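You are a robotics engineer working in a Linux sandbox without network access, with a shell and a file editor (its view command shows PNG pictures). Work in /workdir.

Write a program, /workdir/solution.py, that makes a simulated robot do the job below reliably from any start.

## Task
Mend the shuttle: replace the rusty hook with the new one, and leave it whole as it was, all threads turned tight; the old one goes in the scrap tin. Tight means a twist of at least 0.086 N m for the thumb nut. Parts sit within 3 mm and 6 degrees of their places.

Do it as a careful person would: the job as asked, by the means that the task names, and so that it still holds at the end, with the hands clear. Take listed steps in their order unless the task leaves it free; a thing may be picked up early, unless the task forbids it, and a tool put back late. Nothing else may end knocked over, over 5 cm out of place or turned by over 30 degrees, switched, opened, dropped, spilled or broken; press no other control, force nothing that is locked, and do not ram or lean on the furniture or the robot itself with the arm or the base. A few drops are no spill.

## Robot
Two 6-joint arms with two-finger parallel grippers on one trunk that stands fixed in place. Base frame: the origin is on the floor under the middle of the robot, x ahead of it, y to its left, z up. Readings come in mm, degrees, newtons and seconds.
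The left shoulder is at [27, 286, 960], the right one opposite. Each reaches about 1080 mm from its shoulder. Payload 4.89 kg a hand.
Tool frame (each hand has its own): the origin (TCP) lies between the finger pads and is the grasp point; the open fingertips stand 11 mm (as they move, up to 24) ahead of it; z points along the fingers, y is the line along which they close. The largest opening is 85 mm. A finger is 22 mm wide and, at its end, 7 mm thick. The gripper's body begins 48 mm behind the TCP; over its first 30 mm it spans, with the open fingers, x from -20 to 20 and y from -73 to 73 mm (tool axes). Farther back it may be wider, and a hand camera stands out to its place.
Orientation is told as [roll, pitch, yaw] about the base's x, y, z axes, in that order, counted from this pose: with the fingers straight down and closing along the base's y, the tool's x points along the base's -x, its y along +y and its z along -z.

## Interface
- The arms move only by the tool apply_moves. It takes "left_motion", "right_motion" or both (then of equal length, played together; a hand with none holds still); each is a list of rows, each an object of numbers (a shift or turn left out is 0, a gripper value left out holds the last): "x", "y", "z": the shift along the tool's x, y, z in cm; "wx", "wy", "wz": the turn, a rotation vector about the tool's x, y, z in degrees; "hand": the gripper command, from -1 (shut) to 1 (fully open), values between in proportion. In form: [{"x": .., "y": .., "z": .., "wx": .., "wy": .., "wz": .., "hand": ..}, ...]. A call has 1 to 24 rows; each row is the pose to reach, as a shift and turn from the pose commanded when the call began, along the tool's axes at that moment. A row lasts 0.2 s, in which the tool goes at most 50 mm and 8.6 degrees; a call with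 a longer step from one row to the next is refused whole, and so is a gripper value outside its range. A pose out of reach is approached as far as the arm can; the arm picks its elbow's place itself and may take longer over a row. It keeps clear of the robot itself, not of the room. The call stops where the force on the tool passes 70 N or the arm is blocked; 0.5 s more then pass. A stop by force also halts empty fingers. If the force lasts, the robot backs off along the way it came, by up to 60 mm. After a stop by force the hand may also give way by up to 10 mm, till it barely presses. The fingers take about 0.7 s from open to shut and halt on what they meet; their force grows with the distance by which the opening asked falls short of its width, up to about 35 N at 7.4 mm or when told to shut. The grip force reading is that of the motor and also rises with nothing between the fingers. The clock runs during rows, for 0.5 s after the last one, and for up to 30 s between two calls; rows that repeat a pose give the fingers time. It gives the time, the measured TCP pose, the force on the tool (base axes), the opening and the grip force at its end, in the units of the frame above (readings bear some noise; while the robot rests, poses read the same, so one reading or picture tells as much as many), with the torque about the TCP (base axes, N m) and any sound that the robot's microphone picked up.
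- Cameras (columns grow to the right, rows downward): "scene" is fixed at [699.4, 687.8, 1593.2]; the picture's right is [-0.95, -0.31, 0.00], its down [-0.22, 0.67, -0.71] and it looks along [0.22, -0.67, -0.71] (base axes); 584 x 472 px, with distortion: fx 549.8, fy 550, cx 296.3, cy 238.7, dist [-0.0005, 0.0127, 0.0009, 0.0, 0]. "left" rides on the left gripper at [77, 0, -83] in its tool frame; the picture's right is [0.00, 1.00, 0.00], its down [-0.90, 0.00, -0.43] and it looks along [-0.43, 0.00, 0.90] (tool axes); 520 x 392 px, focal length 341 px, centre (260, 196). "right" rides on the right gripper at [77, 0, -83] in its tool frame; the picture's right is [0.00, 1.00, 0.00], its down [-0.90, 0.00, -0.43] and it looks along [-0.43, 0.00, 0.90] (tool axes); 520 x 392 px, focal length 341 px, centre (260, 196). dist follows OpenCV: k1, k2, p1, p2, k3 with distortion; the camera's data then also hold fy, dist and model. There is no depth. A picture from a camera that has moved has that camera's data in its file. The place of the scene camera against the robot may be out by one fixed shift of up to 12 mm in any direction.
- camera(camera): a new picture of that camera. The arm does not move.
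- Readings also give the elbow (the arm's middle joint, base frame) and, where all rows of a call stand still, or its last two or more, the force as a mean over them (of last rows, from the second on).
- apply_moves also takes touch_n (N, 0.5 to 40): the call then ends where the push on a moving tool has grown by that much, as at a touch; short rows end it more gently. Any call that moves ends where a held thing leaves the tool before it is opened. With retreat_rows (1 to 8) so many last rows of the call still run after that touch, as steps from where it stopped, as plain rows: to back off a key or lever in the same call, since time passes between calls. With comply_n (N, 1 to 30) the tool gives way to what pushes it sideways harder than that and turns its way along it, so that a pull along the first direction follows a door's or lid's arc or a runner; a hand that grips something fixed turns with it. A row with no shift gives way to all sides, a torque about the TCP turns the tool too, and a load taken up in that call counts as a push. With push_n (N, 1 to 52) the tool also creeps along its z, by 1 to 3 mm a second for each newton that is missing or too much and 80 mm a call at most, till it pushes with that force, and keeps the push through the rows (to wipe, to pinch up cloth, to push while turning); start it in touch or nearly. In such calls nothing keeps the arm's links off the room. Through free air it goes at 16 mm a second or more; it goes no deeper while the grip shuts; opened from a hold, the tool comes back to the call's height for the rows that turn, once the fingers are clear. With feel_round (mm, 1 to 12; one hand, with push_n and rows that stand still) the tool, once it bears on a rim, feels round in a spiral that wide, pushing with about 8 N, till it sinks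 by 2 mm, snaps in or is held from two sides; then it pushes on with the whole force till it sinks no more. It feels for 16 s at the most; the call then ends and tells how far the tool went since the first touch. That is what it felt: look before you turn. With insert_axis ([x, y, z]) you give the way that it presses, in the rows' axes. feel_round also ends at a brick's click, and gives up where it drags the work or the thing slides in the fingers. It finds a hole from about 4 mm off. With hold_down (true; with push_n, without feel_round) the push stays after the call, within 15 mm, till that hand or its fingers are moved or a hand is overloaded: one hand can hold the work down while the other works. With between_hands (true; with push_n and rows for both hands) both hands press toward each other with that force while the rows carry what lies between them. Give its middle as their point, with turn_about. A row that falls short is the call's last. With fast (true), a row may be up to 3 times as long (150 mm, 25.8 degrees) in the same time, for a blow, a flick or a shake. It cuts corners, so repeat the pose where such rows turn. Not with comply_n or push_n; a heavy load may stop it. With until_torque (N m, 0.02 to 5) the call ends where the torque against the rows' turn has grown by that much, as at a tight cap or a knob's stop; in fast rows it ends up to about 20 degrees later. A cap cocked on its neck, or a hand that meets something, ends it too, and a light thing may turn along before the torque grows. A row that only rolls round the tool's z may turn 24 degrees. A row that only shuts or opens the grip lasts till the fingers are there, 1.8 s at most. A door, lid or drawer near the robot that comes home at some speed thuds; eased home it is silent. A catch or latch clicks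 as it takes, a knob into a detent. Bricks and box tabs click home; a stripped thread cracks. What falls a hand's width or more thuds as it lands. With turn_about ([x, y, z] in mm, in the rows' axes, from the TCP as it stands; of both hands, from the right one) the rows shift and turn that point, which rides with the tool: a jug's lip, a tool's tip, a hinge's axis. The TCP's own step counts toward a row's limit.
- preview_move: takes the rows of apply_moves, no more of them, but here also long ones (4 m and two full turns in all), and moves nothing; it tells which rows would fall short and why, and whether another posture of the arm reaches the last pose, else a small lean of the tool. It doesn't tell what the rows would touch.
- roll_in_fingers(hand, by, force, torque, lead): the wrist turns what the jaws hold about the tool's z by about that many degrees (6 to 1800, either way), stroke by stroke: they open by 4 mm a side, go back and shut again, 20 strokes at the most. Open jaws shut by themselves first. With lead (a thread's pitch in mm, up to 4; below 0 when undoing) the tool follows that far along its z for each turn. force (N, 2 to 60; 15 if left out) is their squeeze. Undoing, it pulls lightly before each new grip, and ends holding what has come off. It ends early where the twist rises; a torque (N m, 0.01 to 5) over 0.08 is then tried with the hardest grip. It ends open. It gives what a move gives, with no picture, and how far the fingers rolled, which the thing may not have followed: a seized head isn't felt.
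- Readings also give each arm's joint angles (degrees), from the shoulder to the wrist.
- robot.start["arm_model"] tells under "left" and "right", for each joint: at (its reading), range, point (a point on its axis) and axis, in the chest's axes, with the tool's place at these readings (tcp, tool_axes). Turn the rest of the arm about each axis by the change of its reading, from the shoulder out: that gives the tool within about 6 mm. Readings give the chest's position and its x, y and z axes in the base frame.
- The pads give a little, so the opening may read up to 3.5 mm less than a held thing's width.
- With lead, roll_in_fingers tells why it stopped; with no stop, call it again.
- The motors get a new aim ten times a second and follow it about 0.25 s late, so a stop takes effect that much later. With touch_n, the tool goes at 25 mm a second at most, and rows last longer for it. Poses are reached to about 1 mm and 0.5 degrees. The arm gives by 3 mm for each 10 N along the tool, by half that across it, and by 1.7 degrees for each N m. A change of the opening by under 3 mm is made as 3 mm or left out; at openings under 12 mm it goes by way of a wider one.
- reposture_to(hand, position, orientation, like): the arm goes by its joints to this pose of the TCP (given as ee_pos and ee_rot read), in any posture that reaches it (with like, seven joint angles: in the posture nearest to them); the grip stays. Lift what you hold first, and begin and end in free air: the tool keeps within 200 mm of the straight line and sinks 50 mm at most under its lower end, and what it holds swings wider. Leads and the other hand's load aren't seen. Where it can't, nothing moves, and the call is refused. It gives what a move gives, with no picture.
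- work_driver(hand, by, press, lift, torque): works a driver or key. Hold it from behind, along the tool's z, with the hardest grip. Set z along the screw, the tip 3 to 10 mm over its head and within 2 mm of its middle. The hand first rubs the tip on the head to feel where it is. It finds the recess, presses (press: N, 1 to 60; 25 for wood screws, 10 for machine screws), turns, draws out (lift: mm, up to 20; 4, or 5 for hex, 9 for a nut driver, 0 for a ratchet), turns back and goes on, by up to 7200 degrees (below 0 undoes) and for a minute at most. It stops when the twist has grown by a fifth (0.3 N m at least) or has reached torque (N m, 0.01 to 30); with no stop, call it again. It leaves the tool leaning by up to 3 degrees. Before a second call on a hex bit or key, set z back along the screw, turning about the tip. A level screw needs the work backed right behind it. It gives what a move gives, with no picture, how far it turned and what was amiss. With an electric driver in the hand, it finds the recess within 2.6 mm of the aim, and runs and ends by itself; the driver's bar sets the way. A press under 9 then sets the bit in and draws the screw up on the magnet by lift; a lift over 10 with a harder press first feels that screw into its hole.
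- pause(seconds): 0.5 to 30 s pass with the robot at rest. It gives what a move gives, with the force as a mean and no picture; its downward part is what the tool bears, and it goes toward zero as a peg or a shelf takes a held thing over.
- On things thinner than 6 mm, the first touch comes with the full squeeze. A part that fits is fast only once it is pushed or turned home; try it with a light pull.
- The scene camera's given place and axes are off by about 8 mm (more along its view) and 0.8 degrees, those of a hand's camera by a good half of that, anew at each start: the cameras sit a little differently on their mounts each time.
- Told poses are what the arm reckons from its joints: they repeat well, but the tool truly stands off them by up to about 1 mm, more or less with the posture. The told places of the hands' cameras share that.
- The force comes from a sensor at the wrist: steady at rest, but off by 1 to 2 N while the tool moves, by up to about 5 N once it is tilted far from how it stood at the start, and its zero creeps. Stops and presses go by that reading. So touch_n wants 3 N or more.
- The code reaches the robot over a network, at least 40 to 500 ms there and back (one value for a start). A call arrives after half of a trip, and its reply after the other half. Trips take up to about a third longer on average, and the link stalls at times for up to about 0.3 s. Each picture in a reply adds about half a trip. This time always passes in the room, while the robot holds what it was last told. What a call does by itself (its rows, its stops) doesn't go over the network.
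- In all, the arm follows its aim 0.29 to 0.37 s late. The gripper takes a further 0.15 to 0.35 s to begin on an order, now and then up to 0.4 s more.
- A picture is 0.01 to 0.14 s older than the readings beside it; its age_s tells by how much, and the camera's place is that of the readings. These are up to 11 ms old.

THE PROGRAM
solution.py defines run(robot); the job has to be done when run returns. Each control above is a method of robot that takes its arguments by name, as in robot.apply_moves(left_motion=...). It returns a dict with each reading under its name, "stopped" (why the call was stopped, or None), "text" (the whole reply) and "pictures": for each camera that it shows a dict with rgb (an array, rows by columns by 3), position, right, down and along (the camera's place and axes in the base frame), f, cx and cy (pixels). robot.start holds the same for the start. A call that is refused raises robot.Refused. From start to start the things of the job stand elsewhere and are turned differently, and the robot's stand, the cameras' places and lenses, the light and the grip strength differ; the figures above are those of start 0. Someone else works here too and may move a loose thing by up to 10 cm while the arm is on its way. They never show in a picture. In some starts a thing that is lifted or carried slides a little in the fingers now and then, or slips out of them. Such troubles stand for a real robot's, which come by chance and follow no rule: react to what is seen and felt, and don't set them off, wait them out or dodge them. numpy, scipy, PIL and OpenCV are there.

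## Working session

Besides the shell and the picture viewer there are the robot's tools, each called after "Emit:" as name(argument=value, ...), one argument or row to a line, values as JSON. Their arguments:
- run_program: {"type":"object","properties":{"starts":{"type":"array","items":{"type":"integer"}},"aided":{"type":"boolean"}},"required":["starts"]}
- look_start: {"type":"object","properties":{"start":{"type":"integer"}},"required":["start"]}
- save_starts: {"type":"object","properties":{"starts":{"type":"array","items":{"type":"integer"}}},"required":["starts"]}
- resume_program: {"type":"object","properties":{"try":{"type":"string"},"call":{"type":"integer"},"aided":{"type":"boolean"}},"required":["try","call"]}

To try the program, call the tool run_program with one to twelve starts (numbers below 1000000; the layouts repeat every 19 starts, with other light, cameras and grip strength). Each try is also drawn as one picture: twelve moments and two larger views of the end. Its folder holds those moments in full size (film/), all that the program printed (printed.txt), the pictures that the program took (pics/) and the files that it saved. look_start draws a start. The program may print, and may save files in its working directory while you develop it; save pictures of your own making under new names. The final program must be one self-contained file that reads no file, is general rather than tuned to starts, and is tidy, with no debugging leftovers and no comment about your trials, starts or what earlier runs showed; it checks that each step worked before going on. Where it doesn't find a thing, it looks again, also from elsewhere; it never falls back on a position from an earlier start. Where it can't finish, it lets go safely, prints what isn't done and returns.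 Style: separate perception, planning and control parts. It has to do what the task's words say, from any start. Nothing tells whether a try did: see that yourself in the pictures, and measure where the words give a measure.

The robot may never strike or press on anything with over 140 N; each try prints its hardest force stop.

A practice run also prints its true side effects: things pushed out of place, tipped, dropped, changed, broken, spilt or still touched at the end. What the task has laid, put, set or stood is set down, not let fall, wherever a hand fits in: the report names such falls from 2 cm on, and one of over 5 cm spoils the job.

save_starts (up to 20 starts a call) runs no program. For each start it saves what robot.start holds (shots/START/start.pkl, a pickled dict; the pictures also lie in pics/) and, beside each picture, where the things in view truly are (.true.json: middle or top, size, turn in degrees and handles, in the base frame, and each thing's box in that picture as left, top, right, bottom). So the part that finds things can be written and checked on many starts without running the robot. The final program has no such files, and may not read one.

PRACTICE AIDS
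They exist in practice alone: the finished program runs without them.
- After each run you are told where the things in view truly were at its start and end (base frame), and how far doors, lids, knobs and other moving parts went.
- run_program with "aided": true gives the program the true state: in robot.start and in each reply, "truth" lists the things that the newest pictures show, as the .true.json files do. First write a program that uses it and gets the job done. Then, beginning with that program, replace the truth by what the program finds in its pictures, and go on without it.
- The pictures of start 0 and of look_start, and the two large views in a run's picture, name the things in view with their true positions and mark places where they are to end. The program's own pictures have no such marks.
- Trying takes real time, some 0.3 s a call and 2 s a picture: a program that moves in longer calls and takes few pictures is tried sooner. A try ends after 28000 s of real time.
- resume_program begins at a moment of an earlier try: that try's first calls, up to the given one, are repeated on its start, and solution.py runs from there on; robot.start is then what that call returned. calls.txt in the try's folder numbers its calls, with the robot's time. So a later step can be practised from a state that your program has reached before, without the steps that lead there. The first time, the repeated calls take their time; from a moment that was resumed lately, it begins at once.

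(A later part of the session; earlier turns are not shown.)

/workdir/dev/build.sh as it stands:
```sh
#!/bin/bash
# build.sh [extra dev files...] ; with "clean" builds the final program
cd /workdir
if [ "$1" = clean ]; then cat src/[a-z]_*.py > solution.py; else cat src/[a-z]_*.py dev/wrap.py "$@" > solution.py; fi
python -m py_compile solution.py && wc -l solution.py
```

Emit:
run_program(
  starts=[130,131,132,133,134,135,136,137,138,139,140,141],
  aided=true,
)

```text
start 130: the program ran to its end; ended at 2543 s after 820 calls; force stops 0; side effects: none; picture: runs/025_start130/film.png
truly, at the start (base frame, mm): new hook middle [878.0, 141.0, 747.0], turned -48.0 degrees; shuttle cover middle [845.0, -100.0, 850.0], turned -90.0 degrees; scrap tin top [821.0, 31.0, 744.0], turned -14.0 degrees; cream sewing machine middle [914.0, -240.0, 807.0], turned -90.0 degrees
truly, at the end (base frame, mm): wound bobbin middle [850.0, 14.0, 750.0], turned -68.0 degrees; thumb nut middle [849.0, 16.0, 762.0], turned -90.0 degrees; thumb nut middle [922.0, -113.0, 746.0], turned -43.0 degrees; shuttle cover middle [845.0, -100.0, 850.0], turned -90.0 degrees; rusty hook middle [823.0, 30.0, 751.0], turned 12.0 degrees; scrap tin top [822.0, 30.0, 744.0], turned -14.0 degrees
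bobbin: it isn't between the fingers
inner thumb nut: it isn't between the fingers
outer thumb nut: it isn't between the fingers
rusty hook: the place isn't free
rusty hook: the place isn't free
rusty hook: the place isn't free
rusty hook: the place isn't free
inner thumb nut: it isn't between the fingers
The shuttle is mended, and the rusty hook is in the tin.

start 131: the program ran to its end; ended at 1959 s after 588 calls; force stops 0; side effects: none; picture: runs/025_start131/film.png
truly, at the start (base frame, mm): new hook middle [796.0, 125.0, 747.0], turned 126.0 degrees; shuttle cover middle [745.0, -50.0, 850.0], turned -90.0 degrees; scrap tin top [908.0, 171.0, 744.0], turned -96.0 degrees
truly, at the end (base frame, mm): new hook middle [745.0, -50.0, 841.0], turned -90.0 degrees; race ring middle [745.0, -51.0, 843.0], turned -90.0 degrees; wound bobbin middle [745.0, -50.0, 855.0], turned 49.0 degrees; thumb nut middle [745.0, -12.0, 853.0], turned 81.0 degrees; thumb nut middle [745.0, -88.0, 853.0], turned -42.0 degrees; shuttle cover middle [745.0, -50.0, 850.0], turned -90.0 degrees; rusty hook middle [909.0, 168.0, 751.0], turned -153.0 degrees; scrap tin top [908.0, 171.0, 744.0], turned -96.0 degrees
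bobbin: it isn't between the fingers
inner thumb nut: it isn't between the fingers
outer thumb nut: it isn't between the fingers
rusty hook: it isn't between the fingers
outer thumb nut: it isn't between the fingers
inner thumb nut: it isn't between the fingers
bobbin: it isn't between the fingers
bobbin case: it isn't between the fingers
The shuttle is mended, and the rusty hook is in the tin.

start 132: the program ran to its end; ended at 5599 s after 1696 calls; force stops 0; side effects: bobbin case on the floor; picture: runs/025_start132/film.png
truly, at the start (base frame, mm): new hook middle [976.0, 117.0, 747.0], turned 111.0 degrees; shuttle cover middle [795.0, -50.0, 850.0], turned -90.0 degrees; scrap tin top [812.0, 162.0, 744.0], turned -41.0 degrees; cream sewing machine middle [864.0, -190.0, 807.0], turned -90.0 degrees; scrap tin middle [812.0, 162.0, 751.0], turned -41.0 degrees
truly, at the end (base frame, mm): race ring middle [749.0, -65.0, 764.0], turned -90.0 degrees; shuttle cover middle [796.0, -49.0, 850.0], turned -91.0 degrees; scrap tin top [814.0, 165.0, 744.0], turned -41.0 degrees
cover: it isn't between the fingers
inner thumb nut: it isn't between the fingers
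inner thumb nut: it isn't between the fingers
outer thumb nut: it isn't between the fingers
race ring: it isn't between the fingers
new hook: it doesn't go into its seat
new hook: it doesn't go into its seat
new hook: it isn't between the fingers
new hook: it doesn't go into its seat
new hook: it doesn't go into its seat
new hook: it doesn't go into its seat
new hook: it doesn't go into its seat
new hook: it doesn't go into its seat
new hook: it doesn't go into its seat
bobbin: it isn't between the fingers
bobbin: it doesn't go into its seat
bobbin: it doesn't go into its seat
bobbin: it doesn't go into its seat
bobbin: it doesn't go into its seat
bobbin: it isn't between the fingers
bobbin: it doesn't go into its seat
bobbin: it doesn't go into its seat
bobbin: it doesn't go into its seat
bobbin: it doesn't go into its seat
bobbin case: it doesn't go into its seat
bobbin case: it isn't between the fingers
bobbin case: it sits askew in the fingers
bobbin case: it sits askew in the fingers
bobbin case: it sits askew in the fingers
bobbin case: it doesn't snap in
bobbin case: it doesn't snap in
cover: it isn't between the fingers
cover: it isn't between the fingers
The shuttle is mended, and the rusty hook is in the tin.

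start 133: the program ran to its end; ended at 3811 s after 1369 calls; force stops 0; side effects: hook rusty was dropped, not set down; picture: runs/025_start133/film.png
truly, at the start (base frame, mm): new hook middle [948.0, 235.0, 747.0], turned -19.0 degrees; shuttle cover middle [845.0, -50.0, 850.0], turned -90.0 degrees; scrap tin top [802.0, 89.0, 744.0], turned 25.0 degrees; cream sewing machine middle [914.0, -190.0, 807.0], turned -90.0 degrees
truly, at the end (base frame, mm): new hook middle [872.0, 15.0, 747.0], turned 10.0 degrees; shuttle cover middle [845.0, -50.0, 850.0], turned 90.0 degrees; rusty hook middle [804.0, 88.0, 751.0], turned -89.0 degrees; scrap tin top [802.0, 89.0, 744.0], turned 25.0 degrees
cover: it isn't between the fingers
inner thumb nut: it isn't between the fingers
rusty hook: it isn't between the fingers
new hook: it isn't between the fingers
new hook: it isn't between the fingers
The new hook's beak may be out of line.
race ring: it isn't between the fingers
race ring: it isn't between the fingers
race ring: it isn't between the fingers
outer thumb nut: it isn't between the fingers
outer thumb nut: it isn't between the fingers
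inner thumb nut: it isn't between the fingers
inner thumb nut: it isn't between the fingers
inner thumb nut: it doesn't go into its seat
inner thumb nut: it doesn't go into its seat
inner thumb nut: it doesn't go into its seat
inner thumb nut: it doesn't go into its seat
inner thumb nut: it doesn't go into its seat
inner thumb nut: it doesn't go into its seat
inner thumb nut: it doesn't go into its seat
inner thumb nut: it doesn't go into its seat
bobbin: it isn't between the fingers
bobbin: it isn't in its seat
cover: it isn't between the fingers
cover: the place isn't free
The shuttle is mended, and the rusty hook is in the tin.

start 134: the program ran to its end; ended at 2056 s after 631 calls; force stops 0; side effects: none; picture: runs/025_start134/film.png
truly, at the start (base frame, mm): new hook middle [730.0, 64.0, 747.0], turned -103.0 degrees; shuttle cover middle [695.0, -50.0, 850.0], turned -90.0 degrees; scrap tin top [646.0, 283.0, 744.0], turned -102.0 degrees; scrap tin middle [646.0, 283.0, 751.0], turned -102.0 degrees; cream sewing machine middle [764.0, -190.0, 807.0], turned -90.0 degrees
truly, at the end (base frame, mm): new hook middle [695.0, -51.0, 841.0], turned -90.0 degrees; bobbin case middle [542.0, 105.0, 752.0], turned -1.0 degrees; shuttle cover middle [695.0, -50.0, 850.0], turned -90.0 degrees; rusty hook middle [645.0, 285.0, 751.0], turned -51.0 degrees; scrap tin top [646.0, 283.0, 744.0], turned -102.0 degrees; scrap tin middle [646.0, 283.0, 751.0], turned -102.0 degrees; cream sewing machine middle [764.0, -190.0, 807.0], turned -90.0 degrees
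bobbin case: it isn't between the fingers
inner thumb nut: it isn't between the fingers
outer thumb nut: it isn't between the fingers
race ring: it isn't between the fingers
rusty hook: it isn't between the fingers
new hook: it isn't between the fingers
race ring: it isn't between the fingers
inner thumb nut: it isn't between the fingers
bobbin: it isn't between the fingers
bobbin case: it isn't between the fingers
bobbin case: it doesn't stand where it was put
bobbin case: it can't be brought there
bobbin case: it can't be brought there
bobbin case: it can't be brought there
bobbin case: it can't be brought there
bobbin case: it can't be brought there
cover: it isn't between the fingers
The shuttle is mended, and the rusty hook is in the tin.

start 135: the program ran to its end; ended at 4538 s after 1153 calls; force stops 0; side effects: none; picture: runs/025_start135/film.png
truly, at the start (base frame, mm): new hook middle [773.0, -26.0, 747.0], turned 97.0 degrees; shuttle cover middle [695.0, -150.0, 850.0], turned -90.0 degrees; scrap tin top [756.0, 125.0, 744.0], turned -99.0 degrees; cream sewing machine middle [764.0, -290.0, 807.0], turned -90.0 degrees; scrap tin middle [756.0, 125.0, 751.0], turned -99.0 degrees
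truly, at the end (base frame, mm): new hook middle [695.0, -150.0, 841.0], turned -92.0 degrees; race ring middle [598.0, -151.0, 744.0], turned -98.0 degrees; wound bobbin middle [695.0, -150.0, 855.0], turned 29.0 degrees; thumb nut middle [695.0, -112.0, 853.0], turned -112.0 degrees; thumb nut middle [695.0, -188.0, 853.0], turned -134.0 degrees; bobbin case middle [695.0, -152.0, 868.0], turned 117.0 degrees; shuttle cover middle [552.0, -160.0, 764.0], turned -88.0 degrees; rusty hook middle [504.0, -160.0, 747.0], turned -55.0 degrees; scrap tin top [756.0, 125.0, 744.0], turned -99.0 degrees; cream sewing machine middle [764.0, -290.0, 807.0], turned -90.0 degrees
cover: it isn't between the fingers
bobbin: it isn't between the fingers
inner thumb nut: it isn't between the fingers
outer thumb nut: it isn't between the fingers
race ring: it isn't between the fingers
rusty hook: it isn't between the fingers
rusty hook: the tin isn't where it was
rusty hook: the tin isn't where it was
rusty hook: it isn't between the fingers
new hook: it isn't between the fingers
race ring: it isn't between the fingers
outer thumb nut: it isn't between the fingers
inner thumb nut: it isn't between the fingers
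bobbin: it isn't between the fingers
bobbin case: it isn't between the fingers
bobbin case: it sits askew in the fingers
bobbin case: it sits askew in the fingers
bobbin case: it sits askew in the fingers
bobbin case: it sits askew in the fingers
bobbin case: it sits askew in the fingers
bobbin case: it sits askew in the fingers
bobbin case: it sits askew in the fingers
bobbin case: it sits askew in the fingers
bobbin case: it sits askew in the fingers
cover: it isn't between the fingers
cover: the fingers met something
cover: the fingers met something
cover: the fingers met something
cover: the fingers met something
cover: the fingers met something
cover: the fingers met something
cover: the fingers met something
cover: the fingers met something
cover: the fingers met something
The shuttle is mended, and the rusty hook is in the tin.

start 136: the program ran to its end; ended at 2849 s after 755 calls; force stops 1, the hardest at 70 N; side effects: none; picture: runs/025_start136/film.png
truly, at the start (base frame, mm): new hook middle [822.0, 38.0, 747.0], turned -49.0 degrees; shuttle cover middle [745.0, -100.0, 850.0], turned -90.0 degrees; scrap tin top [758.0, 170.0, 744.0], turned -110.0 degrees; scrap tin middle [758.0, 170.0, 751.0], turned -110.0 degrees
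truly, at the end (base frame, mm): shuttle cover middle [748.0, -100.0, 850.0], turned -90.0 degrees; rusty hook middle [759.0, 171.0, 751.0], turned -91.0 degrees; scrap tin top [758.0, 170.0, 744.0], turned -110.0 degrees
bobbin case: it isn't between the fingers
bobbin case: it isn't between the fingers
bobbin: it isn't between the fingers
inner thumb nut: it isn't between the fingers
outer thumb nut: it isn't between the fingers
race ring: it isn't between the fingers
new hook: it isn't between the fingers
race ring: it isn't between the fingers
bobbin: it isn't between the fingers
cover: it isn't between the fingers
The shuttle is mended, and the rusty hook is in the tin.

start 137: the program ran to its end; ended at 5755 s after 1641 calls; force stops 0; side effects: none; picture: runs/025_start137/film.png
truly, at the start (base frame, mm): new hook middle [971.0, -2.0, 747.0], turned 103.0 degrees; shuttle cover middle [845.0, -150.0, 850.0], turned -90.0 degrees; scrap tin top [832.0, 191.0, 744.0], turned -99.0 degrees
truly, at the end (base frame, mm): new hook middle [694.0, -23.0, 747.0], turned 50.0 degrees; race ring middle [808.0, -163.0, 847.0], turned -93.0 degrees; wound bobbin middle [844.0, -151.0, 840.0], turned -25.0 degrees; thumb nut middle [845.0, -112.0, 853.0], turned -1.0 degrees; thumb nut middle [845.0, -188.0, 853.0], turned -28.0 degrees; bobbin case middle [845.0, -150.0, 857.0], turned 91.0 degrees; rusty hook middle [828.0, 190.0, 751.0], turned -149.0 degrees; scrap tin top [828.0, 191.0, 744.0], turned -99.0 degrees
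bobbin case: it isn't between the fingers
bobbin: it isn't between the fingers
inner thumb nut: it isn't between the fingers
outer thumb nut: it isn't between the fingers
race ring: it isn't between the fingers
race ring: the hand met something on its way down
race ring: the hand met something on its way down
race ring: the hand met something on its way down
race ring: the hand met something on its way down
rusty hook: the fingers met something
rusty hook: the fingers met something
rusty hook: the fingers met something
rusty hook: the fingers met something
rusty hook: the fingers met something
rusty hook: the fingers met something
rusty hook: the fingers met something
rusty hook: it isn't between the fingers
new hook: it isn't between the fingers
The new hook's beak may be out of line.
outer thumb nut: it isn't between the fingers
bobbin: the place isn't free
bobbin: it isn't between the fingers
bobbin: it isn't in its seat
bobbin: the fingers met something
bobbin: the fingers met something
bobbin: the fingers met something
bobbin: the fingers met something
bobbin: the fingers met something
bobbin: it isn't between the fingers
bobbin case: it isn't between the fingers
bobbin case: it sits askew in the fingers
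bobbin case: it sits askew in the fingers
bobbin case: it isn't between the fingers
cover: it isn't between the fingers
The shuttle is mended, and the rusty hook is in the tin.

start 138: the program ran to its end; ended at 3707 s after 1080 calls; force stops 0; side effects: none; picture: runs/025_start138/film.png
truly, at the start (base frame, mm): new hook middle [807.0, 27.0, 747.0], turned -26.0 degrees; shuttle cover middle [795.0, -150.0, 850.0], turned -90.0 degrees; scrap tin top [928.0, 55.0, 744.0], turned -142.0 degrees; cream sewing machine middle [864.0, -290.0, 807.0], turned -90.0 degrees
truly, at the end (base frame, mm): new hook middle [795.0, -151.0, 841.0], turned -90.0 degrees; shuttle cover middle [796.0, -150.0, 853.0], turned -96.0 degrees; rusty hook middle [922.0, 48.0, 751.0], turned 45.0 degrees; scrap tin top [928.0, 55.0, 744.0], turned -142.0 degrees
cover: it isn't between the fingers
bobbin case: it isn't between the fingers
bobbin: it isn't between the fingers
inner thumb nut: it isn't between the fingers
outer thumb nut: it isn't between the fingers
rusty hook: it isn't between the fingers
new hook: it isn't between the fingers
race ring: it isn't between the fingers
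inner thumb nut: it isn't between the fingers
inner thumb nut: it doesn't go into its seat
inner thumb nut: it isn't between the fingers
inner thumb nut: it isn't between the fingers
inner thumb nut: it doesn't go into its seat
inner thumb nut: it doesn't go into its seat
inner thumb nut: it doesn't go into its seat
inner thumb nut: it doesn't turn tight
bobbin case: it isn't between the fingers
cover: it isn't between the fingers
cover: it doesn't snap in
cover: it doesn't snap in
cover: it doesn't snap in
cover: it doesn't snap in
cover: it doesn't snap in
cover: it doesn't snap in
cover: it doesn't snap in
cover: it doesn't snap in
cover: it doesn't go into its seat
The shuttle is mended, and the rusty hook is in the tin.

start 139: the program ran to its end; ended at 1824 s after 510 calls; force stops 0; side effects: none; picture: runs/025_start139/film.png
truly, at the start (base frame, mm): new hook middle [697.0, 31.0, 747.0], turned 18.0 degrees; shuttle cover middle [645.0, -100.0, 850.0], turned -90.0 degrees; scrap tin top [730.0, 144.0, 744.0], turned 64.0 degrees; cream sewing machine middle [714.0, -240.0, 807.0], turned -90.0 degrees; scrap tin middle [730.0, 144.0, 751.0], turned 64.0 degrees
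truly, at the end (base frame, mm): new hook middle [644.0, -100.0, 841.0], turned -89.0 degrees; shuttle cover middle [645.0, -100.0, 850.0], turned -90.0 degrees; rusty hook middle [732.0, 146.0, 751.0], turned -90.0 degrees; scrap tin top [730.0, 144.0, 744.0], turned 64.0 degrees; cream sewing machine middle [714.0, -240.0, 807.0], turned -90.0 degrees
cover: it isn't between the fingers
inner thumb nut: it isn't between the fingers
outer thumb nut: it isn't between the fingers
bobbin case: it isn't between the fingers
The shuttle is mended, and the rusty hook is in the tin.

start 140: the program ran to its end; ended at 12786 s after 2043 calls; force stops 0; side effects: shuttle cover on the floor; picture: runs/025_start140/film.png
truly, at the start (base frame, mm): new hook middle [795.0, 23.0, 747.0], turned 167.0 degrees; shuttle cover middle [645.0, -100.0, 850.0], turned -90.0 degrees; scrap tin top [776.0, 205.0, 744.0], turned -15.0 degrees; cream sewing machine middle [714.0, -240.0, 807.0], turned -90.0 degrees; scrap tin middle [776.0, 205.0, 751.0], turned -15.0 degrees
truly, at the end (base frame, mm): race ring middle [644.0, -101.0, 843.0], turned -90.0 degrees; wound bobbin middle [649.0, -79.0, 856.0], turned -168.0 degrees; thumb nut middle [644.0, -62.0, 853.0], turned -143.0 degrees; thumb nut middle [645.0, -138.0, 853.0], turned 168.0 degrees; bobbin case middle [644.0, -100.0, 857.0], turned -91.0 degrees; rusty hook middle [775.0, 210.0, 751.0], turned -90.0 degrees; scrap tin top [774.0, 211.0, 744.0], turned -13.0 degrees; cream sewing machine middle [714.0, -240.0, 807.0], turned -90.0 degrees
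cover: it isn't between the fingers
cover: it isn't between the fingers
cover: it isn't between the fingers
cover: it isn't between the fingers
cover: it isn't between the fingers
cover: it isn't between the fingers
cover: it isn't between the fingers
cover: it isn't between the fingers
cover: it isn't between the fingers
cover: it isn't between the fingers
inner thumb nut: it isn't between the fingers
outer thumb nut: it isn't between the fingers
race ring: it isn't between the fingers
rusty hook: it isn't between the fingers
new hook: it isn't between the fingers
new hook: it isn't between the fingers
new hook: it isn't between the fingers
The new hook's beak may be out of line.
outer thumb nut: it isn't between the fingers
inner thumb nut: it isn't between the fingers
bobbin: it isn't between the fingers
The shuttle is mended, and the rusty hook is in the tin.

start 141: the program ran to its end; ended at 2802 s after 780 calls; force stops 0; side effects: none; picture: runs/025_start141/film.png
truly, at the start (base frame, mm): new hook middle [897.0, 84.0, 747.0], turned -29.0 degrees; shuttle cover middle [795.0, -50.0, 850.0], turned -90.0 degrees; scrap tin top [880.0, 239.0, 744.0], turned -48.0 degrees; cream sewing machine middle [864.0, -190.0, 807.0], turned -90.0 degrees
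truly, at the end (base frame, mm): thumb nut middle [804.0, -1.0, 746.0], turned -2.0 degrees; bobbin case middle [645.0, 117.0, 752.0], turned 180.0 degrees; shuttle cover middle [795.0, -50.0, 850.0], turned -91.0 degrees; rusty hook middle [879.0, 238.0, 751.0], turned -90.0 degrees; scrap tin top [880.0, 239.0, 744.0], turned -48.0 degrees
cover: it isn't between the fingers
bobbin case: it isn't between the fingers
inner thumb nut: it isn't between the fingers
outer thumb nut: it isn't between the fingers
new hook: it isn't between the fingers
outer thumb nut: it isn't between the fingers
outer thumb nut: it isn't between the fingers
outer thumb nut: it isn't between the fingers
inner thumb nut: it isn't between the fingers
bobbin: it isn't between the fingers
bobbin case: it isn't between the fingers
bobbin case: it can't be brought there
bobbin case: it can't be brought there
bobbin case: it can't be brought there
bobbin case: it can't be brought there
bobbin case: it can't be brought there
bobbin case: it can't be brought there
bobbin case: it can't be brought there
cover: it isn't between the fingers
cover: the fingers met something
cover: the fingers met something
The shuttle is mended, and the rusty hook is in the tin.
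```

```bash
cd /workdir; for r in runs/025_start*; do echo "### $r"; grep -n "^>> \(DROP\|LANDED\|LOST\)" $r/log.txt | sed -e 's/array//g' -e 's/  */ /g' | awk '/DROP/{d=$0;sub(/.*at/,"at",d);next} {print $0, (/LANDED/?d:"")}' | cut -c1-170; done
```

```text
### runs/025_start130
281:>> LANDED bobbin (([ 3., 115., 9.]), 0) found False None views 20 52 at [ 1. 114. 37.]
296:>> LOST bobbin the bobbin isn't to be seen 
328:>> LANDED inner thumb nut (([ -0., -38., 117.]), 0) found True [ 845. -138. 858.7] y45.8 t0 views 57 58 at [ -0. -39. 137.]
503:>> LANDED outer thumb nut (([ 2., 116., 21.]), 0) found False None views 63 86 at [ 1. 115. 37.]
518:>> LOST outer thumb nut the outer thumb nut isn't to be seen 
1015:>> LANDED inner thumb nut (([ 4., 116., 21.]), 0) found False None views 134 162 at [ 0. -38. 135.]
1030:>> LOST inner thumb nut the inner thumb nut isn't to be seen 
### runs/025_start131
178:>> LANDED inner thumb nut (([ 12., 18., 115.]), 90) found True [756.6 -32.2 855.7] y-170.7 t90 views 27 29 at [ -0. 77. 137.]
235:>> LANDED outer thumb nut (([ -0., 39., 118.]), 0) found True [745.4 -12.1 857.2] y7.7 t0 views 35 36 at [ 0. 38. 139.]
314:>> LANDED rusty hook (([ 7., 127., 7.]), 0) found True [752.5 76.1 747.2] y-38.9 t0 views 44 45 at [ 6. 122. 82.]
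526:>> LANDED outer thumb nut (([ 0., 116., 6.]), 0) found True [745.8 64.3 745.2] y-45.5 t0 views 72 73 at [ -0. 115. 131.]
593:>> LANDED inner thumb nut (([ -1., 115., 6.]), 0) found True [744.3 63.6 745.2] y-0.0 t0 views 78 79 at [ 0. 115. 136.]
660:>> LANDED bobbin (([ -0., 116., 6.]), 0) found True [745.1 64.7 745.7] y-0.0 t0 views 84 85 at [ 0. 115. 102.]
718:>> LANDED bobbin case (([ 3., 138., 8.]), 0) found True [747.8 86. 747.2] y19.2 t0 views 90 91 at [ -0. 115. 139.]
### runs/025_start132
59:>> LANDED cover (([-146., -17., 21.]), 0) found True [648.5 -67.6 759.5] y0.2 t0 views 12 13 at [-153. 0. 117.]
168:>> LANDED inner thumb nut (([ 0., -38., 118.]), 0) found True [794.8 -88.3 858. ] y76.7 t0 views 27 28 at [ 1. -39. 137.]
253:>> LANDED outer thumb nut (([ 0., 115., 6.]), 0) found True [795.1 65.3 745.5] y0.1 t0 views 37 38 at [ 0. 115. 34.]
308:>> LANDED race ring (([-18., -1., 110.]), 45) found True [777.2 -50.5 850.3] y1.9 t45 views 44 45 at [-58. -0. 134.]
316:>> LOST race ring no hand can get at the race ring 
380:>> LOST rusty hook the rusty hook isn't to be seen 
551:>> LANDED new hook (([-13., 115., 7.]), 0) found True [781.9 64.8 747.5] y179.8 t0 views 81 82 at [ -1. 115. 82.]
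865:>> LOST new hook the new hook couldn't be put in its place 
1032:>> LANDED bobbin (([ -2., 115., 6.]), 0) found True [794.2 65.9 746. ] y22.4 t0 views 132 133 at [ 0. 115. 119.]
1436:>> LOST bobbin the bobbin couldn't be put in its place 
1727:>> LANDED bobbin case (([-1823., 474., -728.]), 90) found False [795.5 -49.3 856.5] y11.1 t0 views 186 234 at [ 0. 115. 138.]
2166:>> LOST bobbin case no hand can get at the bobbin case 
2244:>> LANDED cover (([-174., -4., 20.]), 180) found True [622.5 -51.9 760. ] y178.2 t180 views 316 318 at [-18. 0. 165.]
### runs/025_start133
58:>> LANDED cover (([-149., -15., 21.]), 180) found True [694.5 -63. 759.1] y-127.9 t180 views 12 13 at [-96. 0. 171.]
193:>> LANDED inner thumb nut (([ 4., 40., 126.]), 0) found True [847.4 -10.2 864.9] y0.5 t1 views 27 32 at [ 3. 96. 136.]
303:>> LANDED rusty hook (([ 7., 124., 30.]), 0) found True [851. 75.7 768.6] y0.5 t0 views 44 45 at [ 2. 117. 138.]
500:>> LANDED new hook (([20., 69., 8.]), 180) found False [858.1 24.3 757.8] y-136.7 t165 views 56 79 at [ 3. 115. 100.]
622:>> LOST new hook the new hook isn't to be seen 
768:>> LANDED race ring (([-154., -2., 12.]), 8) found True [690.4 -51.5 750.8] y11.6 t8 views 121 122 at [-153. -0. 134.]
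897:>> LANDED outer thumb nut (([-153., 114., 19.]), 0) found True [691.9 64.7 756.7] y22.3 t0 views 136 137 at [-152. 116. 83.]
1007:>> LANDED inner thumb nut (([-98., 112., 9.]), 90) found False [746.5 61.7 752.1] y-65.4 t103 views 145 151 at [-66. 115. 83.]
1430:>> LOST inner thumb nut the inner thumb nut couldn't be put in its place 
1473:>> LANDED bobbin (([ 42., 188., 7.]), 0) found True [887.3 140.3 745.2] y22.3 t0 views 203 204 at [ 3. 116. 136.]
1702:>> LOST bobbin no hand can get at the bobbin 
1764:>> LANDED cover (([-155., -225., 21.]), 180) found True [ 689. -273.1 759.2] y10.6 t180 views 251 252 at [-153. -210. 81.]
### runs/025_start134
90:>> LANDED bobbin case (([ 6., 146., 9.]), 180) found True [701.5 95.7 746.6] y176.3 t180 views 17 18 at [ 0. 116. 88.]
168:>> LANDED inner thumb nut (([ -0., -38., 119.]), 0) found True [695.3 -87.8 855.6] y31.0 t0 views 27 28 at [ -0. -39. 139.]
219:>> LANDED outer thumb nut (([ -0., 38., 119.]), 0) found True [695.1 -12.2 856.6] y23.7 t0 views 33 34 at [ 0. 38. 139.]
272:>> LANDED race ring (([-152., -1., 12.]), 9) found True [543.1 -51.7 750. ] y5.8 t9 views 39 40 at [-153. -0. 32.]
327:>> LANDED rusty hook (([ -2., 113., 11.]), 8) found True [693.2 63.3 748.9] y0.0 t7 views 46 47 at [ 0. 115. 62.]
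405:>> LANDED new hook (([ 35., 114., 8.]), 0) found True [730.1 64.3 746.6] y-0.3 t0 views 56 57 at [ 35. 114. 138.]
499:>> LANDED race ring (([-151., 1., 12.]), 9) found True [544.1 -49.5 750. ] y3.4 t9 views 68 69 at [-153. 0. 100.]
601:>> LANDED inner thumb nut (([ -1., 115., 7.]), 0) found True [694.2 63.5 744.6] y0.2 t0 views 77 78 at [ 0. 115. 102.]
671:>> LANDED bobbin (([ 2., 114., 7.]), 0) found True [695.6 62.8 745.1] y-0.1 t0 views 83 84 at [ -0. 115. 136.]
731:>> LANDED bobbin case (([-152., 157., 9.]), 180) found True [541.6 104.9 746.6] y25.4 t180 views 89 90 at [-152. 163. 61.]
794:>> LOST bobbin case the bobbin case couldn't be put in its place 
830:>> LANDED cover (([ -0., 1., 111.]), 0) found True [695.1 -50.5 849.1] y0.5 t0 views 102 103 at [ -1. 1. 152.]
### runs/025_start135
60:>> LANDED cover (([-159., -6., 20.]), 0) found True [ 536. -156.8 759.9] y20.2 t0 views 12 13 at [-153. -0. 48.]
145:>> LANDED bobbin (([ -0., 44., 126.]), 0) found True [ 694.8 -106.2 865.5] y22.9 t1 views 24 25 at [ -1. 115. 136.]
199:>> LANDED inner thumb nut (([ 0., -38., 119.]), 0) found True [ 695.2 -188.3 856.1] y88.6 t0 views 31 32 at [ -0. -38. 138.]
249:>> LANDED outer thumb nut (([ -0., 39., 119.]), 0) found True [ 695.1 -112. 856.1] y76.8 t0 views 37 38 at [ -1. 38. 138.]
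306:>> LANDED race ring (([-102., 4., 5.]), 180) found True [ 593.4 -147.1 743.1] y20.5 t0 views 43 45 at [-153. 1. 135.]
383:>> LANDED rusty hook (([ 0., 21., 127.]), 6) found False [ 695. -130. 856.5] y-179.9 t175 views 53 54 at [ 0. 97. 137.]
601:>> LOST rusty hook the rusty hook couldn't be put in its place 
645:>> LANDED new hook (([ -2., 115., 8.]), 0) found True [694.2 -35.1 746.6] y45.0 t0 views 95 96 at [ -0. 116. 138.]
777:>> LANDED race ring (([-88., 1., 25.]), 120) found False None views 107 118 at [-38. -0. 134.]
790:>> LOST race ring the race ring isn't to be seen 
823:>> LANDED outer thumb nut (([ -1., 115., 7.]), 0) found True [694.2 -35.4 744.6] y44.7 t0 views 123 124 at [ 0. 115. 112.]
888:>> LANDED inner thumb nut (([ -4., 114., 7.]), 0) found True [691.1 -35.7 744.6] y44.8 t0 views 129 130 at [ 0. 114. 118.]
956:>> LANDED bobbin (([ 0., 115., 7.]), 0) found True [695.5 -35.7 745.1] y-0.1 t0 views 135 136 at [ 1. 116. 102.]
1017:>> LANDED bobbin case (([ 1., 189., 9.]), 180) found True [695.4 38.5 746.6] y-8.9 t0 views 141 143 at [ -1. -0. 139.]
1343:>> LOST bobbin case the bobbin case couldn't be put in its place 
1374:>> LANDED cover (([-143., -9., 25.]), 8) found True [ 551.6 -160.4 763.2] y1.6 t7 views 191 192 at [-153. 0. 165.]
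1561:>> LOST cover the cover couldn't be put in its place 
### runs/025_start136
252:>> LANDED bobbin case (([-38., 19., 97.]), 166) found False [ 745.3 -100.5 856.5] y-31.2 t0 views 17 52 at [ 1. 78. 138.]
459:>> LOST bobbin case no hand can get at the bobbin case 
487:>> LANDED bobbin (([ -9., 170., 6.]), 0) found True [736.6 70. 746. ] y22.8 t0 views 98 99 at [ -1. 115. 136.]
541:>> LANDED inner thumb nut (([ 0., -38., 118.]), 0) found True [ 745. -138.2 858. ] y0.3 t0 views 105 106 at [ -0. -38. 139.]
593:>> LANDED outer thumb nut (([ -0., 38., 118.]), 0) found True [745.2 -62.2 857.5] y69.1 t0 views 111 112 at [ -0. 38. 139.]
738:>> LANDED new hook (([ 0., 116., 7.]), 0) found True [749.4 14.5 747.5] y31.0 t0 views 130 131 at [ 0. 115. 62.]
832:>> LANDED race ring (([-153., -0., 11.]), 9) found True [ 595.3 -100.5 751.5] y6.2 t9 views 142 143 at [-153. 0. 118.]
974:>> LANDED bobbin (([ -1., 0., 115.]), 0) found True [ 747.6 -100.5 855. ] y0.1 t0 views 155 156 at [ 0. -0. 128.]
1026:>> LANDED cover (([-148., -31., 20.]), 0) found True [ 600.6 -131.1 760. ] y15.4 t0 views 161 162 at [-152. 0. 165.]
### runs/025_start137
96:>> LANDED bobbin case (([ 1., 115., 8.]), 0) found True [844.4 -34.9 747.9] y4.9 t0 views 17 18 at [ 0. 115. 36.]
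151:>> LANDED bobbin (([ -3., 114., 9.]), 90) found True [840.7 -35.8 748. ] y-89.5 t91 views 24 25 at [ 0. 114. 52.]
206:>> LANDED inner thumb nut (([ 1., -38., 118.]), 0) found True [ 844.4 -188.2 857.9] y0.1 t0 views 31 32 at [ 0. -38. 140.]
259:>> LANDED outer thumb nut (([ -0., 114., 6.]), 0) found True [844.1 -35.8 745.9] y-0.0 t0 views 37 38 at [ 0. 115. 75.]
350:>> LANDED race ring (([-31., -17., 106.]), 8) found True [ 812.3 -167.1 846.6] y-4.9 t8 views 44 49 at [-85. -50. 134.]
358:>> LOST race ring no hand can get at the race ring 
520:>> LANDED rusty hook (([ 1., 21., 126.]), 5) found False [ 844.5 -129.7 857. ] y-179.8 t174 views 73 74 at [ 0. 96. 138.]
688:>> LANDED new hook (([-154., 129., 7.]), 0) found False None views 85 105 at [-148. 118. 88.]
703:>> LOST new hook the new hook isn't to be seen 
829:>> LANDED outer thumb nut (([ 1., 114., 6.]), 0) found True [844. -35.5 745.8] y-44.9 t0 views 125 126 at [ -0. 115. 113.]
973:>> LANDED bobbin (([ 2., 116., 6.]), 0) found True [845.7 -34.3 746.3] y0.1 t0 views 141 142 at [ 1. 116. 136.]
1882:>> LOST bobbin the bobbin couldn't be put in its place 
1914:>> LANDED bobbin case (([-57., 98., 8.]), 180) found True [786.8 -53.8 747.8] y-65.5 t0 views 304 305 at [ 0. 39. 138.]
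2285:>> LANDED cover (([-983., -30., -674.]), 180) found False None views 332 370 at [-19. -0. 168.]
2287:>> LOST cover the cover isn't to be seen 
### runs/025_start138
58:>> LANDED cover (([-144., -2., 19.]), 0) found True [ 650.8 -150.8 761. ] y3.1 t0 views 12 13 at [-153. -1. 168.]
147:>> LANDED bobbin case (([ -1., 18., 126.]), 4) found True [ 794.3 -130.3 867.6] y1.0 t0 views 21 29 at [ -1. 57. 138.]
208:>> LANDED bobbin (([ -6., 20., 115.]), 90) found True [ 789.9 -128. 858.2] y168.0 t90 views 35 37 at [ -0. 77. 136.]
271:>> LANDED inner thumb nut (([ -0., -39., 117.]), 0) found True [ 795.3 -187.3 859.1] y53.0 t0 views 44 45 at [ -0. -38. 140.]
321:>> LANDED outer thumb nut (([ -0., 37., 117.]), 0) found True [ 794.9 -111.2 859.2] y0.5 t0 views 50 51 at [ -1. 37. 138.]
397:>> LANDED rusty hook (([ 4., 115., 6.]), 0) found True [799.2 -33.8 748.6] y0.3 t0 views 59 60 at [ -1. 115. 92.]
477:>> LANDED new hook (([ 0., 113., 6.]), 0) found True [795.3 -34.7 748.6] y0.1 t0 views 69 70 at [ -0. 115. 137.]
573:>> LANDED race ring (([-152., -3., 9.]), 8) found True [ 643.1 -152.2 751. ] y8.2 t8 views 81 82 at [-152. 0. 100.]
670:>> LANDED inner thumb nut (([-29., 115., 5.]), 180) found True [765. -34. 746.6] y0.8 t0 views 90 91 at [ 0. 115. 118.]
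956:>> LOST inner thumb nut the inner thumb nut couldn't be put in its place 
1040:>> LANDED bobbin case (([ -3., 19., 118.]), 88) found False [ 816.1 -118.5 842.5] y90.8 t74 views 131 137 at [ -0. -0. 139.]
1051:>> LOST bobbin case no hand can get at the bobbin case 
1080:>> LANDED cover (([-151., -0., 19.]), 0) found True [ 643.9 -151.9 761.1] y1.4 t0 views 142 143 at [-153. 0. 165.]
1454:>> LOST cover the cover couldn't be put in its place 
### runs/025_start139
59:>> LANDED cover (([-138., -34., 20.]), 0) found True [ 506.9 -134. 760.8] y-22.6 t2 views 12 13 at [-153. 1. 69.]
167:>> LANDED inner thumb nut (([ -0., -38., 118.]), 0) found True [ 645.1 -138.2 858. ] y60.9 t0 views 27 28 at [ 0. -38. 139.]
217:>> LANDED outer thumb nut (([ 0., 38., 118.]), 0) found True [645. -61.9 858. ] y0.1 t0 views 33 34 at [ -0. 38. 140.]
537:>> LANDED bobbin case (([-35., 90., 8.]), 180) found True [609.7 -10.4 747.5] y-134.4 t180 views 69 70 at [ 0. 57. 139.]
### runs/025_start140
224:>> LANDED cover (([-575., -166., -720.]), 0) found False [ 582.4 -167. 868.5] y-179.8 t102 views 12 55 at [-96. 0. 168.]
1573:>> LOST cover the cover couldn't be put in its place 
1658:>> LANDED inner thumb nut (([ 0., -39., 119.]), 0) found True [ 644.9 -137.8 856.5] y69.3 t0 views 393 394 at [ 0. -38. 138.]
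1710:>> LANDED outer thumb nut (([ 0., 38., 119.]), 0) found True [644.8 -61.7 856.1] y99.1 t0 views 399 400 at [ 1. 38. 141.]
1768:>> LANDED race ring (([-105., 0., 5.]), 180) found True [ 540.3 -100.1 743. ] y4.8 t0 views 405 407 at [-152. 1. 134.]
1847:>> LANDED rusty hook (([ 3., 20., 117.]), 37) found True [647.8 -79.5 856.3] y6.2 t38 views 415 416 at [ 0. 77. 138.]
1923:>> LANDED new hook (([ 1., 115., 8.]), 0) found True [644.9 15.8 746.5] y57.9 t0 views 424 425 at [ 0. 115. 87.]
2261:>> LOST new hook the new hook isn't to be seen 
2438:>> LANDED outer thumb nut (([ 4., 92., 7.]), 0) found False [647.7 -6.8 739.7] y45.2 t2 views 510 512 at [ -0. 38. 132.]
2539:>> LANDED inner thumb nut (([ 0., 114., 7.]), 0) found True [643.7 14.9 744.5] y45.2 t0 views 523 524 at [ 0. 116. 136.]
2769:>> LANDED bobbin (([ 1., 40., 126.]), 0) found False [831.5 214.9 754.7] y69.0 t50 views 529 564 at [ 0. 0. 136.]
2983:>> LOST bobbin no hand can get at the bobbin 
### runs/025_start141
59:>> LANDED cover (([-155., -1., 20.]), 0) found True [639.3 -50.8 759.7] y-0.1 t0 views 12 13 at [-153. -1. 83.]
120:>> LANDED bobbin case (([ 3., 96., 8.]), 0) found True [796.4 46. 747.5] y4.9 t0 views 21 22 at [ -0. 115. 139.]
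201:>> LANDED inner thumb nut (([ 1., -38., 118.]), 0) found True [794.4 -87.9 857.6] y99.8 t0 views 31 32 at [ -0. -37. 139.]
253:>> LANDED outer thumb nut (([ 1., 38., 118.]), 0) found True [794.6 -12. 856.5] y45.8 t0 views 37 38 at [ 0. 38. 137.]
421:>> LANDED new hook (([ -6., 190., 7.]), 0) found True [787.4 141. 747.5] y-0.2 t0 views 59 60 at [ -0. 0. 138.]
588:>> LANDED outer thumb nut (([-40., 110., 6.]), 0) found True [754.6 59.9 745.5] y-0.3 t0 views 80 81 at [-37. 114. 77.]
773:>> LOST outer thumb nut the outer thumb nut isn't to be seen 
804:>> LANDED inner thumb nut (([ 0., 22., 113.]), 0) found True [794.9 -27.3 852.4] y44.8 t0 views 117 118 at [ -0. -38. 137.]
865:>> LANDED bobbin (([ 1., 115., 6.]), 0) found True [794.9 64.7 746. ] y-0.5 t0 views 123 124 at [ -1. 116. 102.]
922:>> LANDED bobbin case (([ -6., 153., 8.]), 180) found True [788.6 103.3 747.5] y-96.4 t180 views 129 130 at [ -0. 115. 138.]
973:>> LOST bobbin case the bobbin case couldn't be put in its place 
1008:>> LANDED cover (([ -7., 1., 118.]), 18) found True [786. -48.8 857.9] y178.3 t161 views 138 140 at [ 0. 1. 165.]
```

```bash
cd /workdir && mkdir -p src_v3 && cp src/*.py src_v3/ && dev/build.sh clean && cp solution.py solution_v3_clean.py
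```

```text
1816 solution.py
```

Emit:
run_program(
  starts=[200,201,202,203,204,205,206,207,208,209,210,211],
)

```text
start 200: the program ran to its end; ended at 1395 s after 375 calls; force stops 0; side effects: none; picture: runs/026_start200/film.png
truly, at the start (base frame, mm): new hook middle [781.0, 107.0, 747.0], turned -151.0 degrees; shuttle cover middle [745.0, -150.0, 850.0], turned -90.0 degrees; scrap tin top [827.0, 231.0, 744.0], turned -67.0 degrees; cream sewing machine middle [814.0, -290.0, 807.0], turned -90.0 degrees
truly, at the end (base frame, mm): new hook middle [744.0, -150.0, 841.0], turned -91.0 degrees; shuttle cover middle [745.0, -150.0, 850.0], turned -90.0 degrees; rusty hook middle [829.0, 230.0, 751.0], turned -106.0 degrees; scrap tin top [827.0, 231.0, 744.0], turned -67.0 degrees; cream sewing machine middle [814.0, -290.0, 807.0], turned -90.0 degrees
The shuttle is mended, and the rusty hook is in the tin.

start 201: the program ran to its end; ended at 1463 s after 386 calls; force stops 0; side effects: none; picture: runs/026_start201/film.png
truly, at the start (base frame, mm): new hook middle [786.0, 84.0, 747.0], turned -92.0 degrees; shuttle cover middle [695.0, -50.0, 850.0], turned -90.0 degrees; scrap tin top [676.0, 230.0, 744.0], turned -86.0 degrees; cream sewing machine middle [764.0, -190.0, 807.0], turned -90.0 degrees; scrap tin middle [676.0, 230.0, 751.0], turned -86.0 degrees
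truly, at the end (base frame, mm): new hook middle [695.0, -51.0, 841.0], turned -90.0 degrees; shuttle cover middle [695.0, -50.0, 850.0], turned -90.0 degrees; rusty hook middle [664.0, 229.0, 751.0], turned -150.0 degrees; scrap tin top [676.0, 230.0, 744.0], turned -86.0 degrees; scrap tin middle [676.0, 230.0, 751.0], turned -86.0 degrees; cream sewing machine middle [764.0, -190.0, 807.0], turned -90.0 degrees
The shuttle is mended, and the rusty hook is in the tin.

start 202: the program ran to its end; ended at 1399 s after 348 calls; force stops 0; side effects: none; picture: runs/026_start202/film.png
truly, at the start (base frame, mm): new hook middle [765.0, 90.0, 747.0], turned -135.0 degrees; shuttle cover middle [745.0, -50.0, 850.0], turned -90.0 degrees; scrap tin top [736.0, 319.0, 744.0], turned -69.0 degrees; cream sewing machine middle [814.0, -190.0, 807.0], turned -90.0 degrees; scrap tin middle [736.0, 319.0, 751.0], turned -69.0 degrees
truly, at the end (base frame, mm): new hook middle [745.0, -50.0, 841.0], turned -90.0 degrees; shuttle cover middle [745.0, -50.0, 850.0], turned -90.0 degrees; rusty hook middle [731.0, 305.0, 751.0], turned -135.0 degrees; scrap tin top [736.0, 319.0, 744.0], turned -69.0 degrees; scrap tin middle [736.0, 319.0, 751.0], turned -69.0 degrees
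The shuttle is mended, and the rusty hook is in the tin.

start 203: the program ran to its end; ended at 1501 s after 419 calls; force stops 0; side effects: none; picture: runs/026_start203/film.png
truly, at the start (base frame, mm): new hook middle [813.0, -43.0, 747.0], turned 93.0 degrees; shuttle cover middle [745.0, -150.0, 850.0], turned -90.0 degrees; scrap tin top [826.0, 198.0, 744.0], turned -122.0 degrees; scrap tin middle [826.0, 198.0, 751.0], turned -122.0 degrees; cream sewing machine middle [814.0, -290.0, 807.0], turned -90.0 degrees
truly, at the end (base frame, mm): new hook middle [745.0, -150.0, 841.0], turned -89.0 degrees; shuttle cover middle [745.0, -150.0, 850.0], turned 91.0 degrees; rusty hook middle [828.0, 196.0, 751.0], turned -120.0 degrees; scrap tin top [826.0, 198.0, 744.0], turned -122.0 degrees; cream sewing machine middle [814.0, -290.0, 807.0], turned -90.0 degrees
cover: it sits askew in the fingers
The shuttle is mended, and the rusty hook is in the tin.

start 204: the program ran to its end; ended at 1412 s after 383 calls; force stops 0; side effects: none; picture: runs/026_start204/film.png
truly, at the start (base frame, mm): new hook middle [822.0, 51.0, 747.0], turned -36.0 degrees; shuttle cover middle [695.0, -100.0, 850.0], turned -90.0 degrees; scrap tin top [680.0, 195.0, 744.0], turned -71.0 degrees; cream sewing machine middle [764.0, -240.0, 807.0], turned -90.0 degrees; scrap tin middle [680.0, 195.0, 751.0], turned -71.0 degrees
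truly, at the end (base frame, mm): new hook middle [695.0, -101.0, 841.0], turned -90.0 degrees; shuttle cover middle [695.0, -100.0, 850.0], turned -90.0 degrees; rusty hook middle [680.0, 193.0, 751.0], turned -90.0 degrees; scrap tin top [680.0, 195.0, 744.0], turned -71.0 degrees; cream sewing machine middle [764.0, -240.0, 807.0], turned -90.0 degrees; scrap tin middle [680.0, 195.0, 751.0], turned -71.0 degrees
The shuttle is mended, and the rusty hook is in the tin.

start 205: the program ran to its end; ended at 1463 s after 396 calls; force stops 0; side effects: none; picture: runs/026_start205/film.png
truly, at the start (base frame, mm): new hook middle [888.0, -35.0, 747.0], turned -121.0 degrees; shuttle cover middle [845.0, -150.0, 850.0], turned -90.0 degrees; scrap tin top [798.0, 10.0, 744.0], turned -85.0 degrees
truly, at the end (base frame, mm): new hook middle [844.0, -150.0, 841.0], turned -91.0 degrees; race ring middle [844.0, -151.0, 843.0], turned -90.0 degrees; thumb nut middle [844.0, -112.0, 853.0], turned -113.0 degrees; thumb nut middle [845.0, -188.0, 853.0], turned -120.0 degrees; shuttle cover middle [845.0, -150.0, 850.0], turned -90.0 degrees; rusty hook middle [799.0, 9.0, 751.0], turned -90.0 degrees; scrap tin top [798.0, 10.0, 744.0], turned -85.0 degrees
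The shuttle is mended, and the rusty hook is in the tin.

start 206: the program ran to its end; ended at 1527 s after 417 calls; force stops 0; side effects: none; picture: runs/026_start206/film.png
truly, at the start (base frame, mm): new hook middle [878.0, 141.0, 747.0], turned -48.0 degrees; shuttle cover middle [845.0, -100.0, 850.0], turned -90.0 degrees; scrap tin top [821.0, 31.0, 744.0], turned -14.0 degrees
truly, at the end (base frame, mm): new hook middle [845.0, -100.0, 841.0], turned -91.0 degrees; race ring middle [845.0, -101.0, 843.0], turned -90.0 degrees; wound bobbin middle [845.0, -100.0, 855.0], turned -88.0 degrees; thumb nut middle [845.0, -138.0, 853.0], turned -120.0 degrees; shuttle cover middle [845.0, -100.0, 850.0], turned -90.0 degrees; rusty hook middle [820.0, 31.0, 751.0], turned -105.0 degrees; scrap tin top [821.0, 31.0, 744.0], turned -14.0 degrees
outer thumb nut: it isn't between the fingers
The shuttle is mended, and the rusty hook is in the tin.

start 207: the program ran to its end; ended at 1439 s after 387 calls; force stops 0; side effects: none; picture: runs/026_start207/film.png
truly, at the start (base frame, mm): new hook middle [796.0, 125.0, 747.0], turned 126.0 degrees; shuttle cover middle [745.0, -50.0, 850.0], turned -90.0 degrees; scrap tin top [908.0, 171.0, 744.0], turned -96.0 degrees; cream sewing machine middle [814.0, -190.0, 807.0], turned -90.0 degrees
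truly, at the end (base frame, mm): new hook middle [745.0, -50.0, 841.0], turned -91.0 degrees; shuttle cover middle [745.0, -50.0, 850.0], turned -90.0 degrees; rusty hook middle [909.0, 163.0, 751.0], turned -135.0 degrees; scrap tin top [908.0, 171.0, 744.0], turned -96.0 degrees
The shuttle is mended, and the rusty hook is in the tin.

start 208: the program ran to its end; ended at 1641 s after 452 calls; force stops 0; side effects: none; picture: runs/026_start208/film.png
truly, at the start (base frame, mm): new hook middle [976.0, 117.0, 747.0], turned 111.0 degrees; shuttle cover middle [795.0, -50.0, 850.0], turned -90.0 degrees; scrap tin top [812.0, 162.0, 744.0], turned -41.0 degrees; cream sewing machine middle [864.0, -190.0, 807.0], turned -90.0 degrees; scrap tin middle [812.0, 162.0, 751.0], turned -41.0 degrees
truly, at the end (base frame, mm): new hook middle [795.0, -50.0, 841.0], turned -90.0 degrees; race ring middle [795.0, -50.0, 843.0], turned -89.0 degrees; wound bobbin middle [795.0, -50.0, 855.0], turned -90.0 degrees; thumb nut middle [795.0, -12.0, 853.0], turned -115.0 degrees; thumb nut middle [795.0, -88.0, 853.0], turned -116.0 degrees; bobbin case middle [795.0, -50.0, 857.0], turned -91.0 degrees; shuttle cover middle [795.0, -50.0, 850.0], turned -90.0 degrees; rusty hook middle [811.0, 162.0, 751.0], turned 60.0 degrees; scrap tin top [812.0, 162.0, 744.0], turned -41.0 degrees
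The shuttle is mended, and the rusty hook is in the tin.

start 209: the program ran to its end; ended at 1525 s after 436 calls; force stops 0; side effects: none; picture: runs/026_start209/film.png
truly, at the start (base frame, mm): new hook middle [948.0, 235.0, 747.0], turned -19.0 degrees; shuttle cover middle [845.0, -50.0, 850.0], turned -90.0 degrees; scrap tin top [802.0, 89.0, 744.0], turned 25.0 degrees; scrap tin middle [802.0, 89.0, 751.0], turned 25.0 degrees
truly, at the end (base frame, mm): new hook middle [844.0, -50.0, 841.0], turned -91.0 degrees; race ring middle [845.0, -50.0, 843.0], turned -90.0 degrees; wound bobbin middle [845.0, -50.0, 855.0], turned -90.0 degrees; thumb nut middle [845.0, -88.0, 853.0], turned -117.0 degrees; bobbin case middle [845.0, -50.0, 857.0], turned -90.0 degrees; shuttle cover middle [845.0, -50.0, 850.0], turned -90.0 degrees; rusty hook middle [792.0, 86.0, 751.0], turned -90.0 degrees; scrap tin top [802.0, 89.0, 744.0], turned 25.0 degrees
new hook: it isn't between the fingers
new hook: it isn't between the fingers
The shuttle is mended, and the rusty hook is in the tin.

start 210: the program ran to its end; ended at 1494 s after 383 calls; force stops 0; side effects: none; picture: runs/026_start210/film.png
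truly, at the start (base frame, mm): new hook middle [730.0, 64.0, 747.0], turned -103.0 degrees; shuttle cover middle [695.0, -50.0, 850.0], turned -90.0 degrees; scrap tin top [646.0, 283.0, 744.0], turned -102.0 degrees; scrap tin middle [646.0, 283.0, 751.0], turned -102.0 degrees; cream sewing machine middle [764.0, -190.0, 807.0], turned -90.0 degrees
truly, at the end (base frame, mm): new hook middle [695.0, -50.0, 841.0], turned -89.0 degrees; shuttle cover middle [695.0, -50.0, 850.0], turned -90.0 degrees; rusty hook middle [647.0, 281.0, 751.0], turned -90.0 degrees; scrap tin top [646.0, 283.0, 744.0], turned -102.0 degrees; scrap tin middle [646.0, 283.0, 751.0], turned -102.0 degrees; cream sewing machine middle [764.0, -190.0, 807.0], turned -90.0 degrees
The shuttle is mended, and the rusty hook is in the tin.

start 211: the program ran to its end; ended at 1538 s after 414 calls; force stops 0; side effects: none; picture: runs/026_start211/film.png
truly, at the start (base frame, mm): new hook middle [773.0, -26.0, 747.0], turned 97.0 degrees; shuttle cover middle [695.0, -150.0, 850.0], turned -90.0 degrees; scrap tin top [756.0, 125.0, 744.0], turned -99.0 degrees; cream sewing machine middle [764.0, -290.0, 807.0], turned -90.0 degrees; scrap tin middle [756.0, 125.0, 751.0], turned -99.0 degrees
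truly, at the end (base frame, mm): new hook middle [694.0, -151.0, 841.0], turned -91.0 degrees; shuttle cover middle [695.0, -150.0, 850.0], turned -91.0 degrees; rusty hook middle [757.0, 126.0, 751.0], turned -90.0 degrees; scrap tin top [756.0, 125.0, 744.0], turned -99.0 degrees; cream sewing machine middle [764.0, -290.0, 807.0], turned -90.0 degrees
race ring: it isn't between the fingers
The shuttle is mended, and the rusty hook is in the tin.
```

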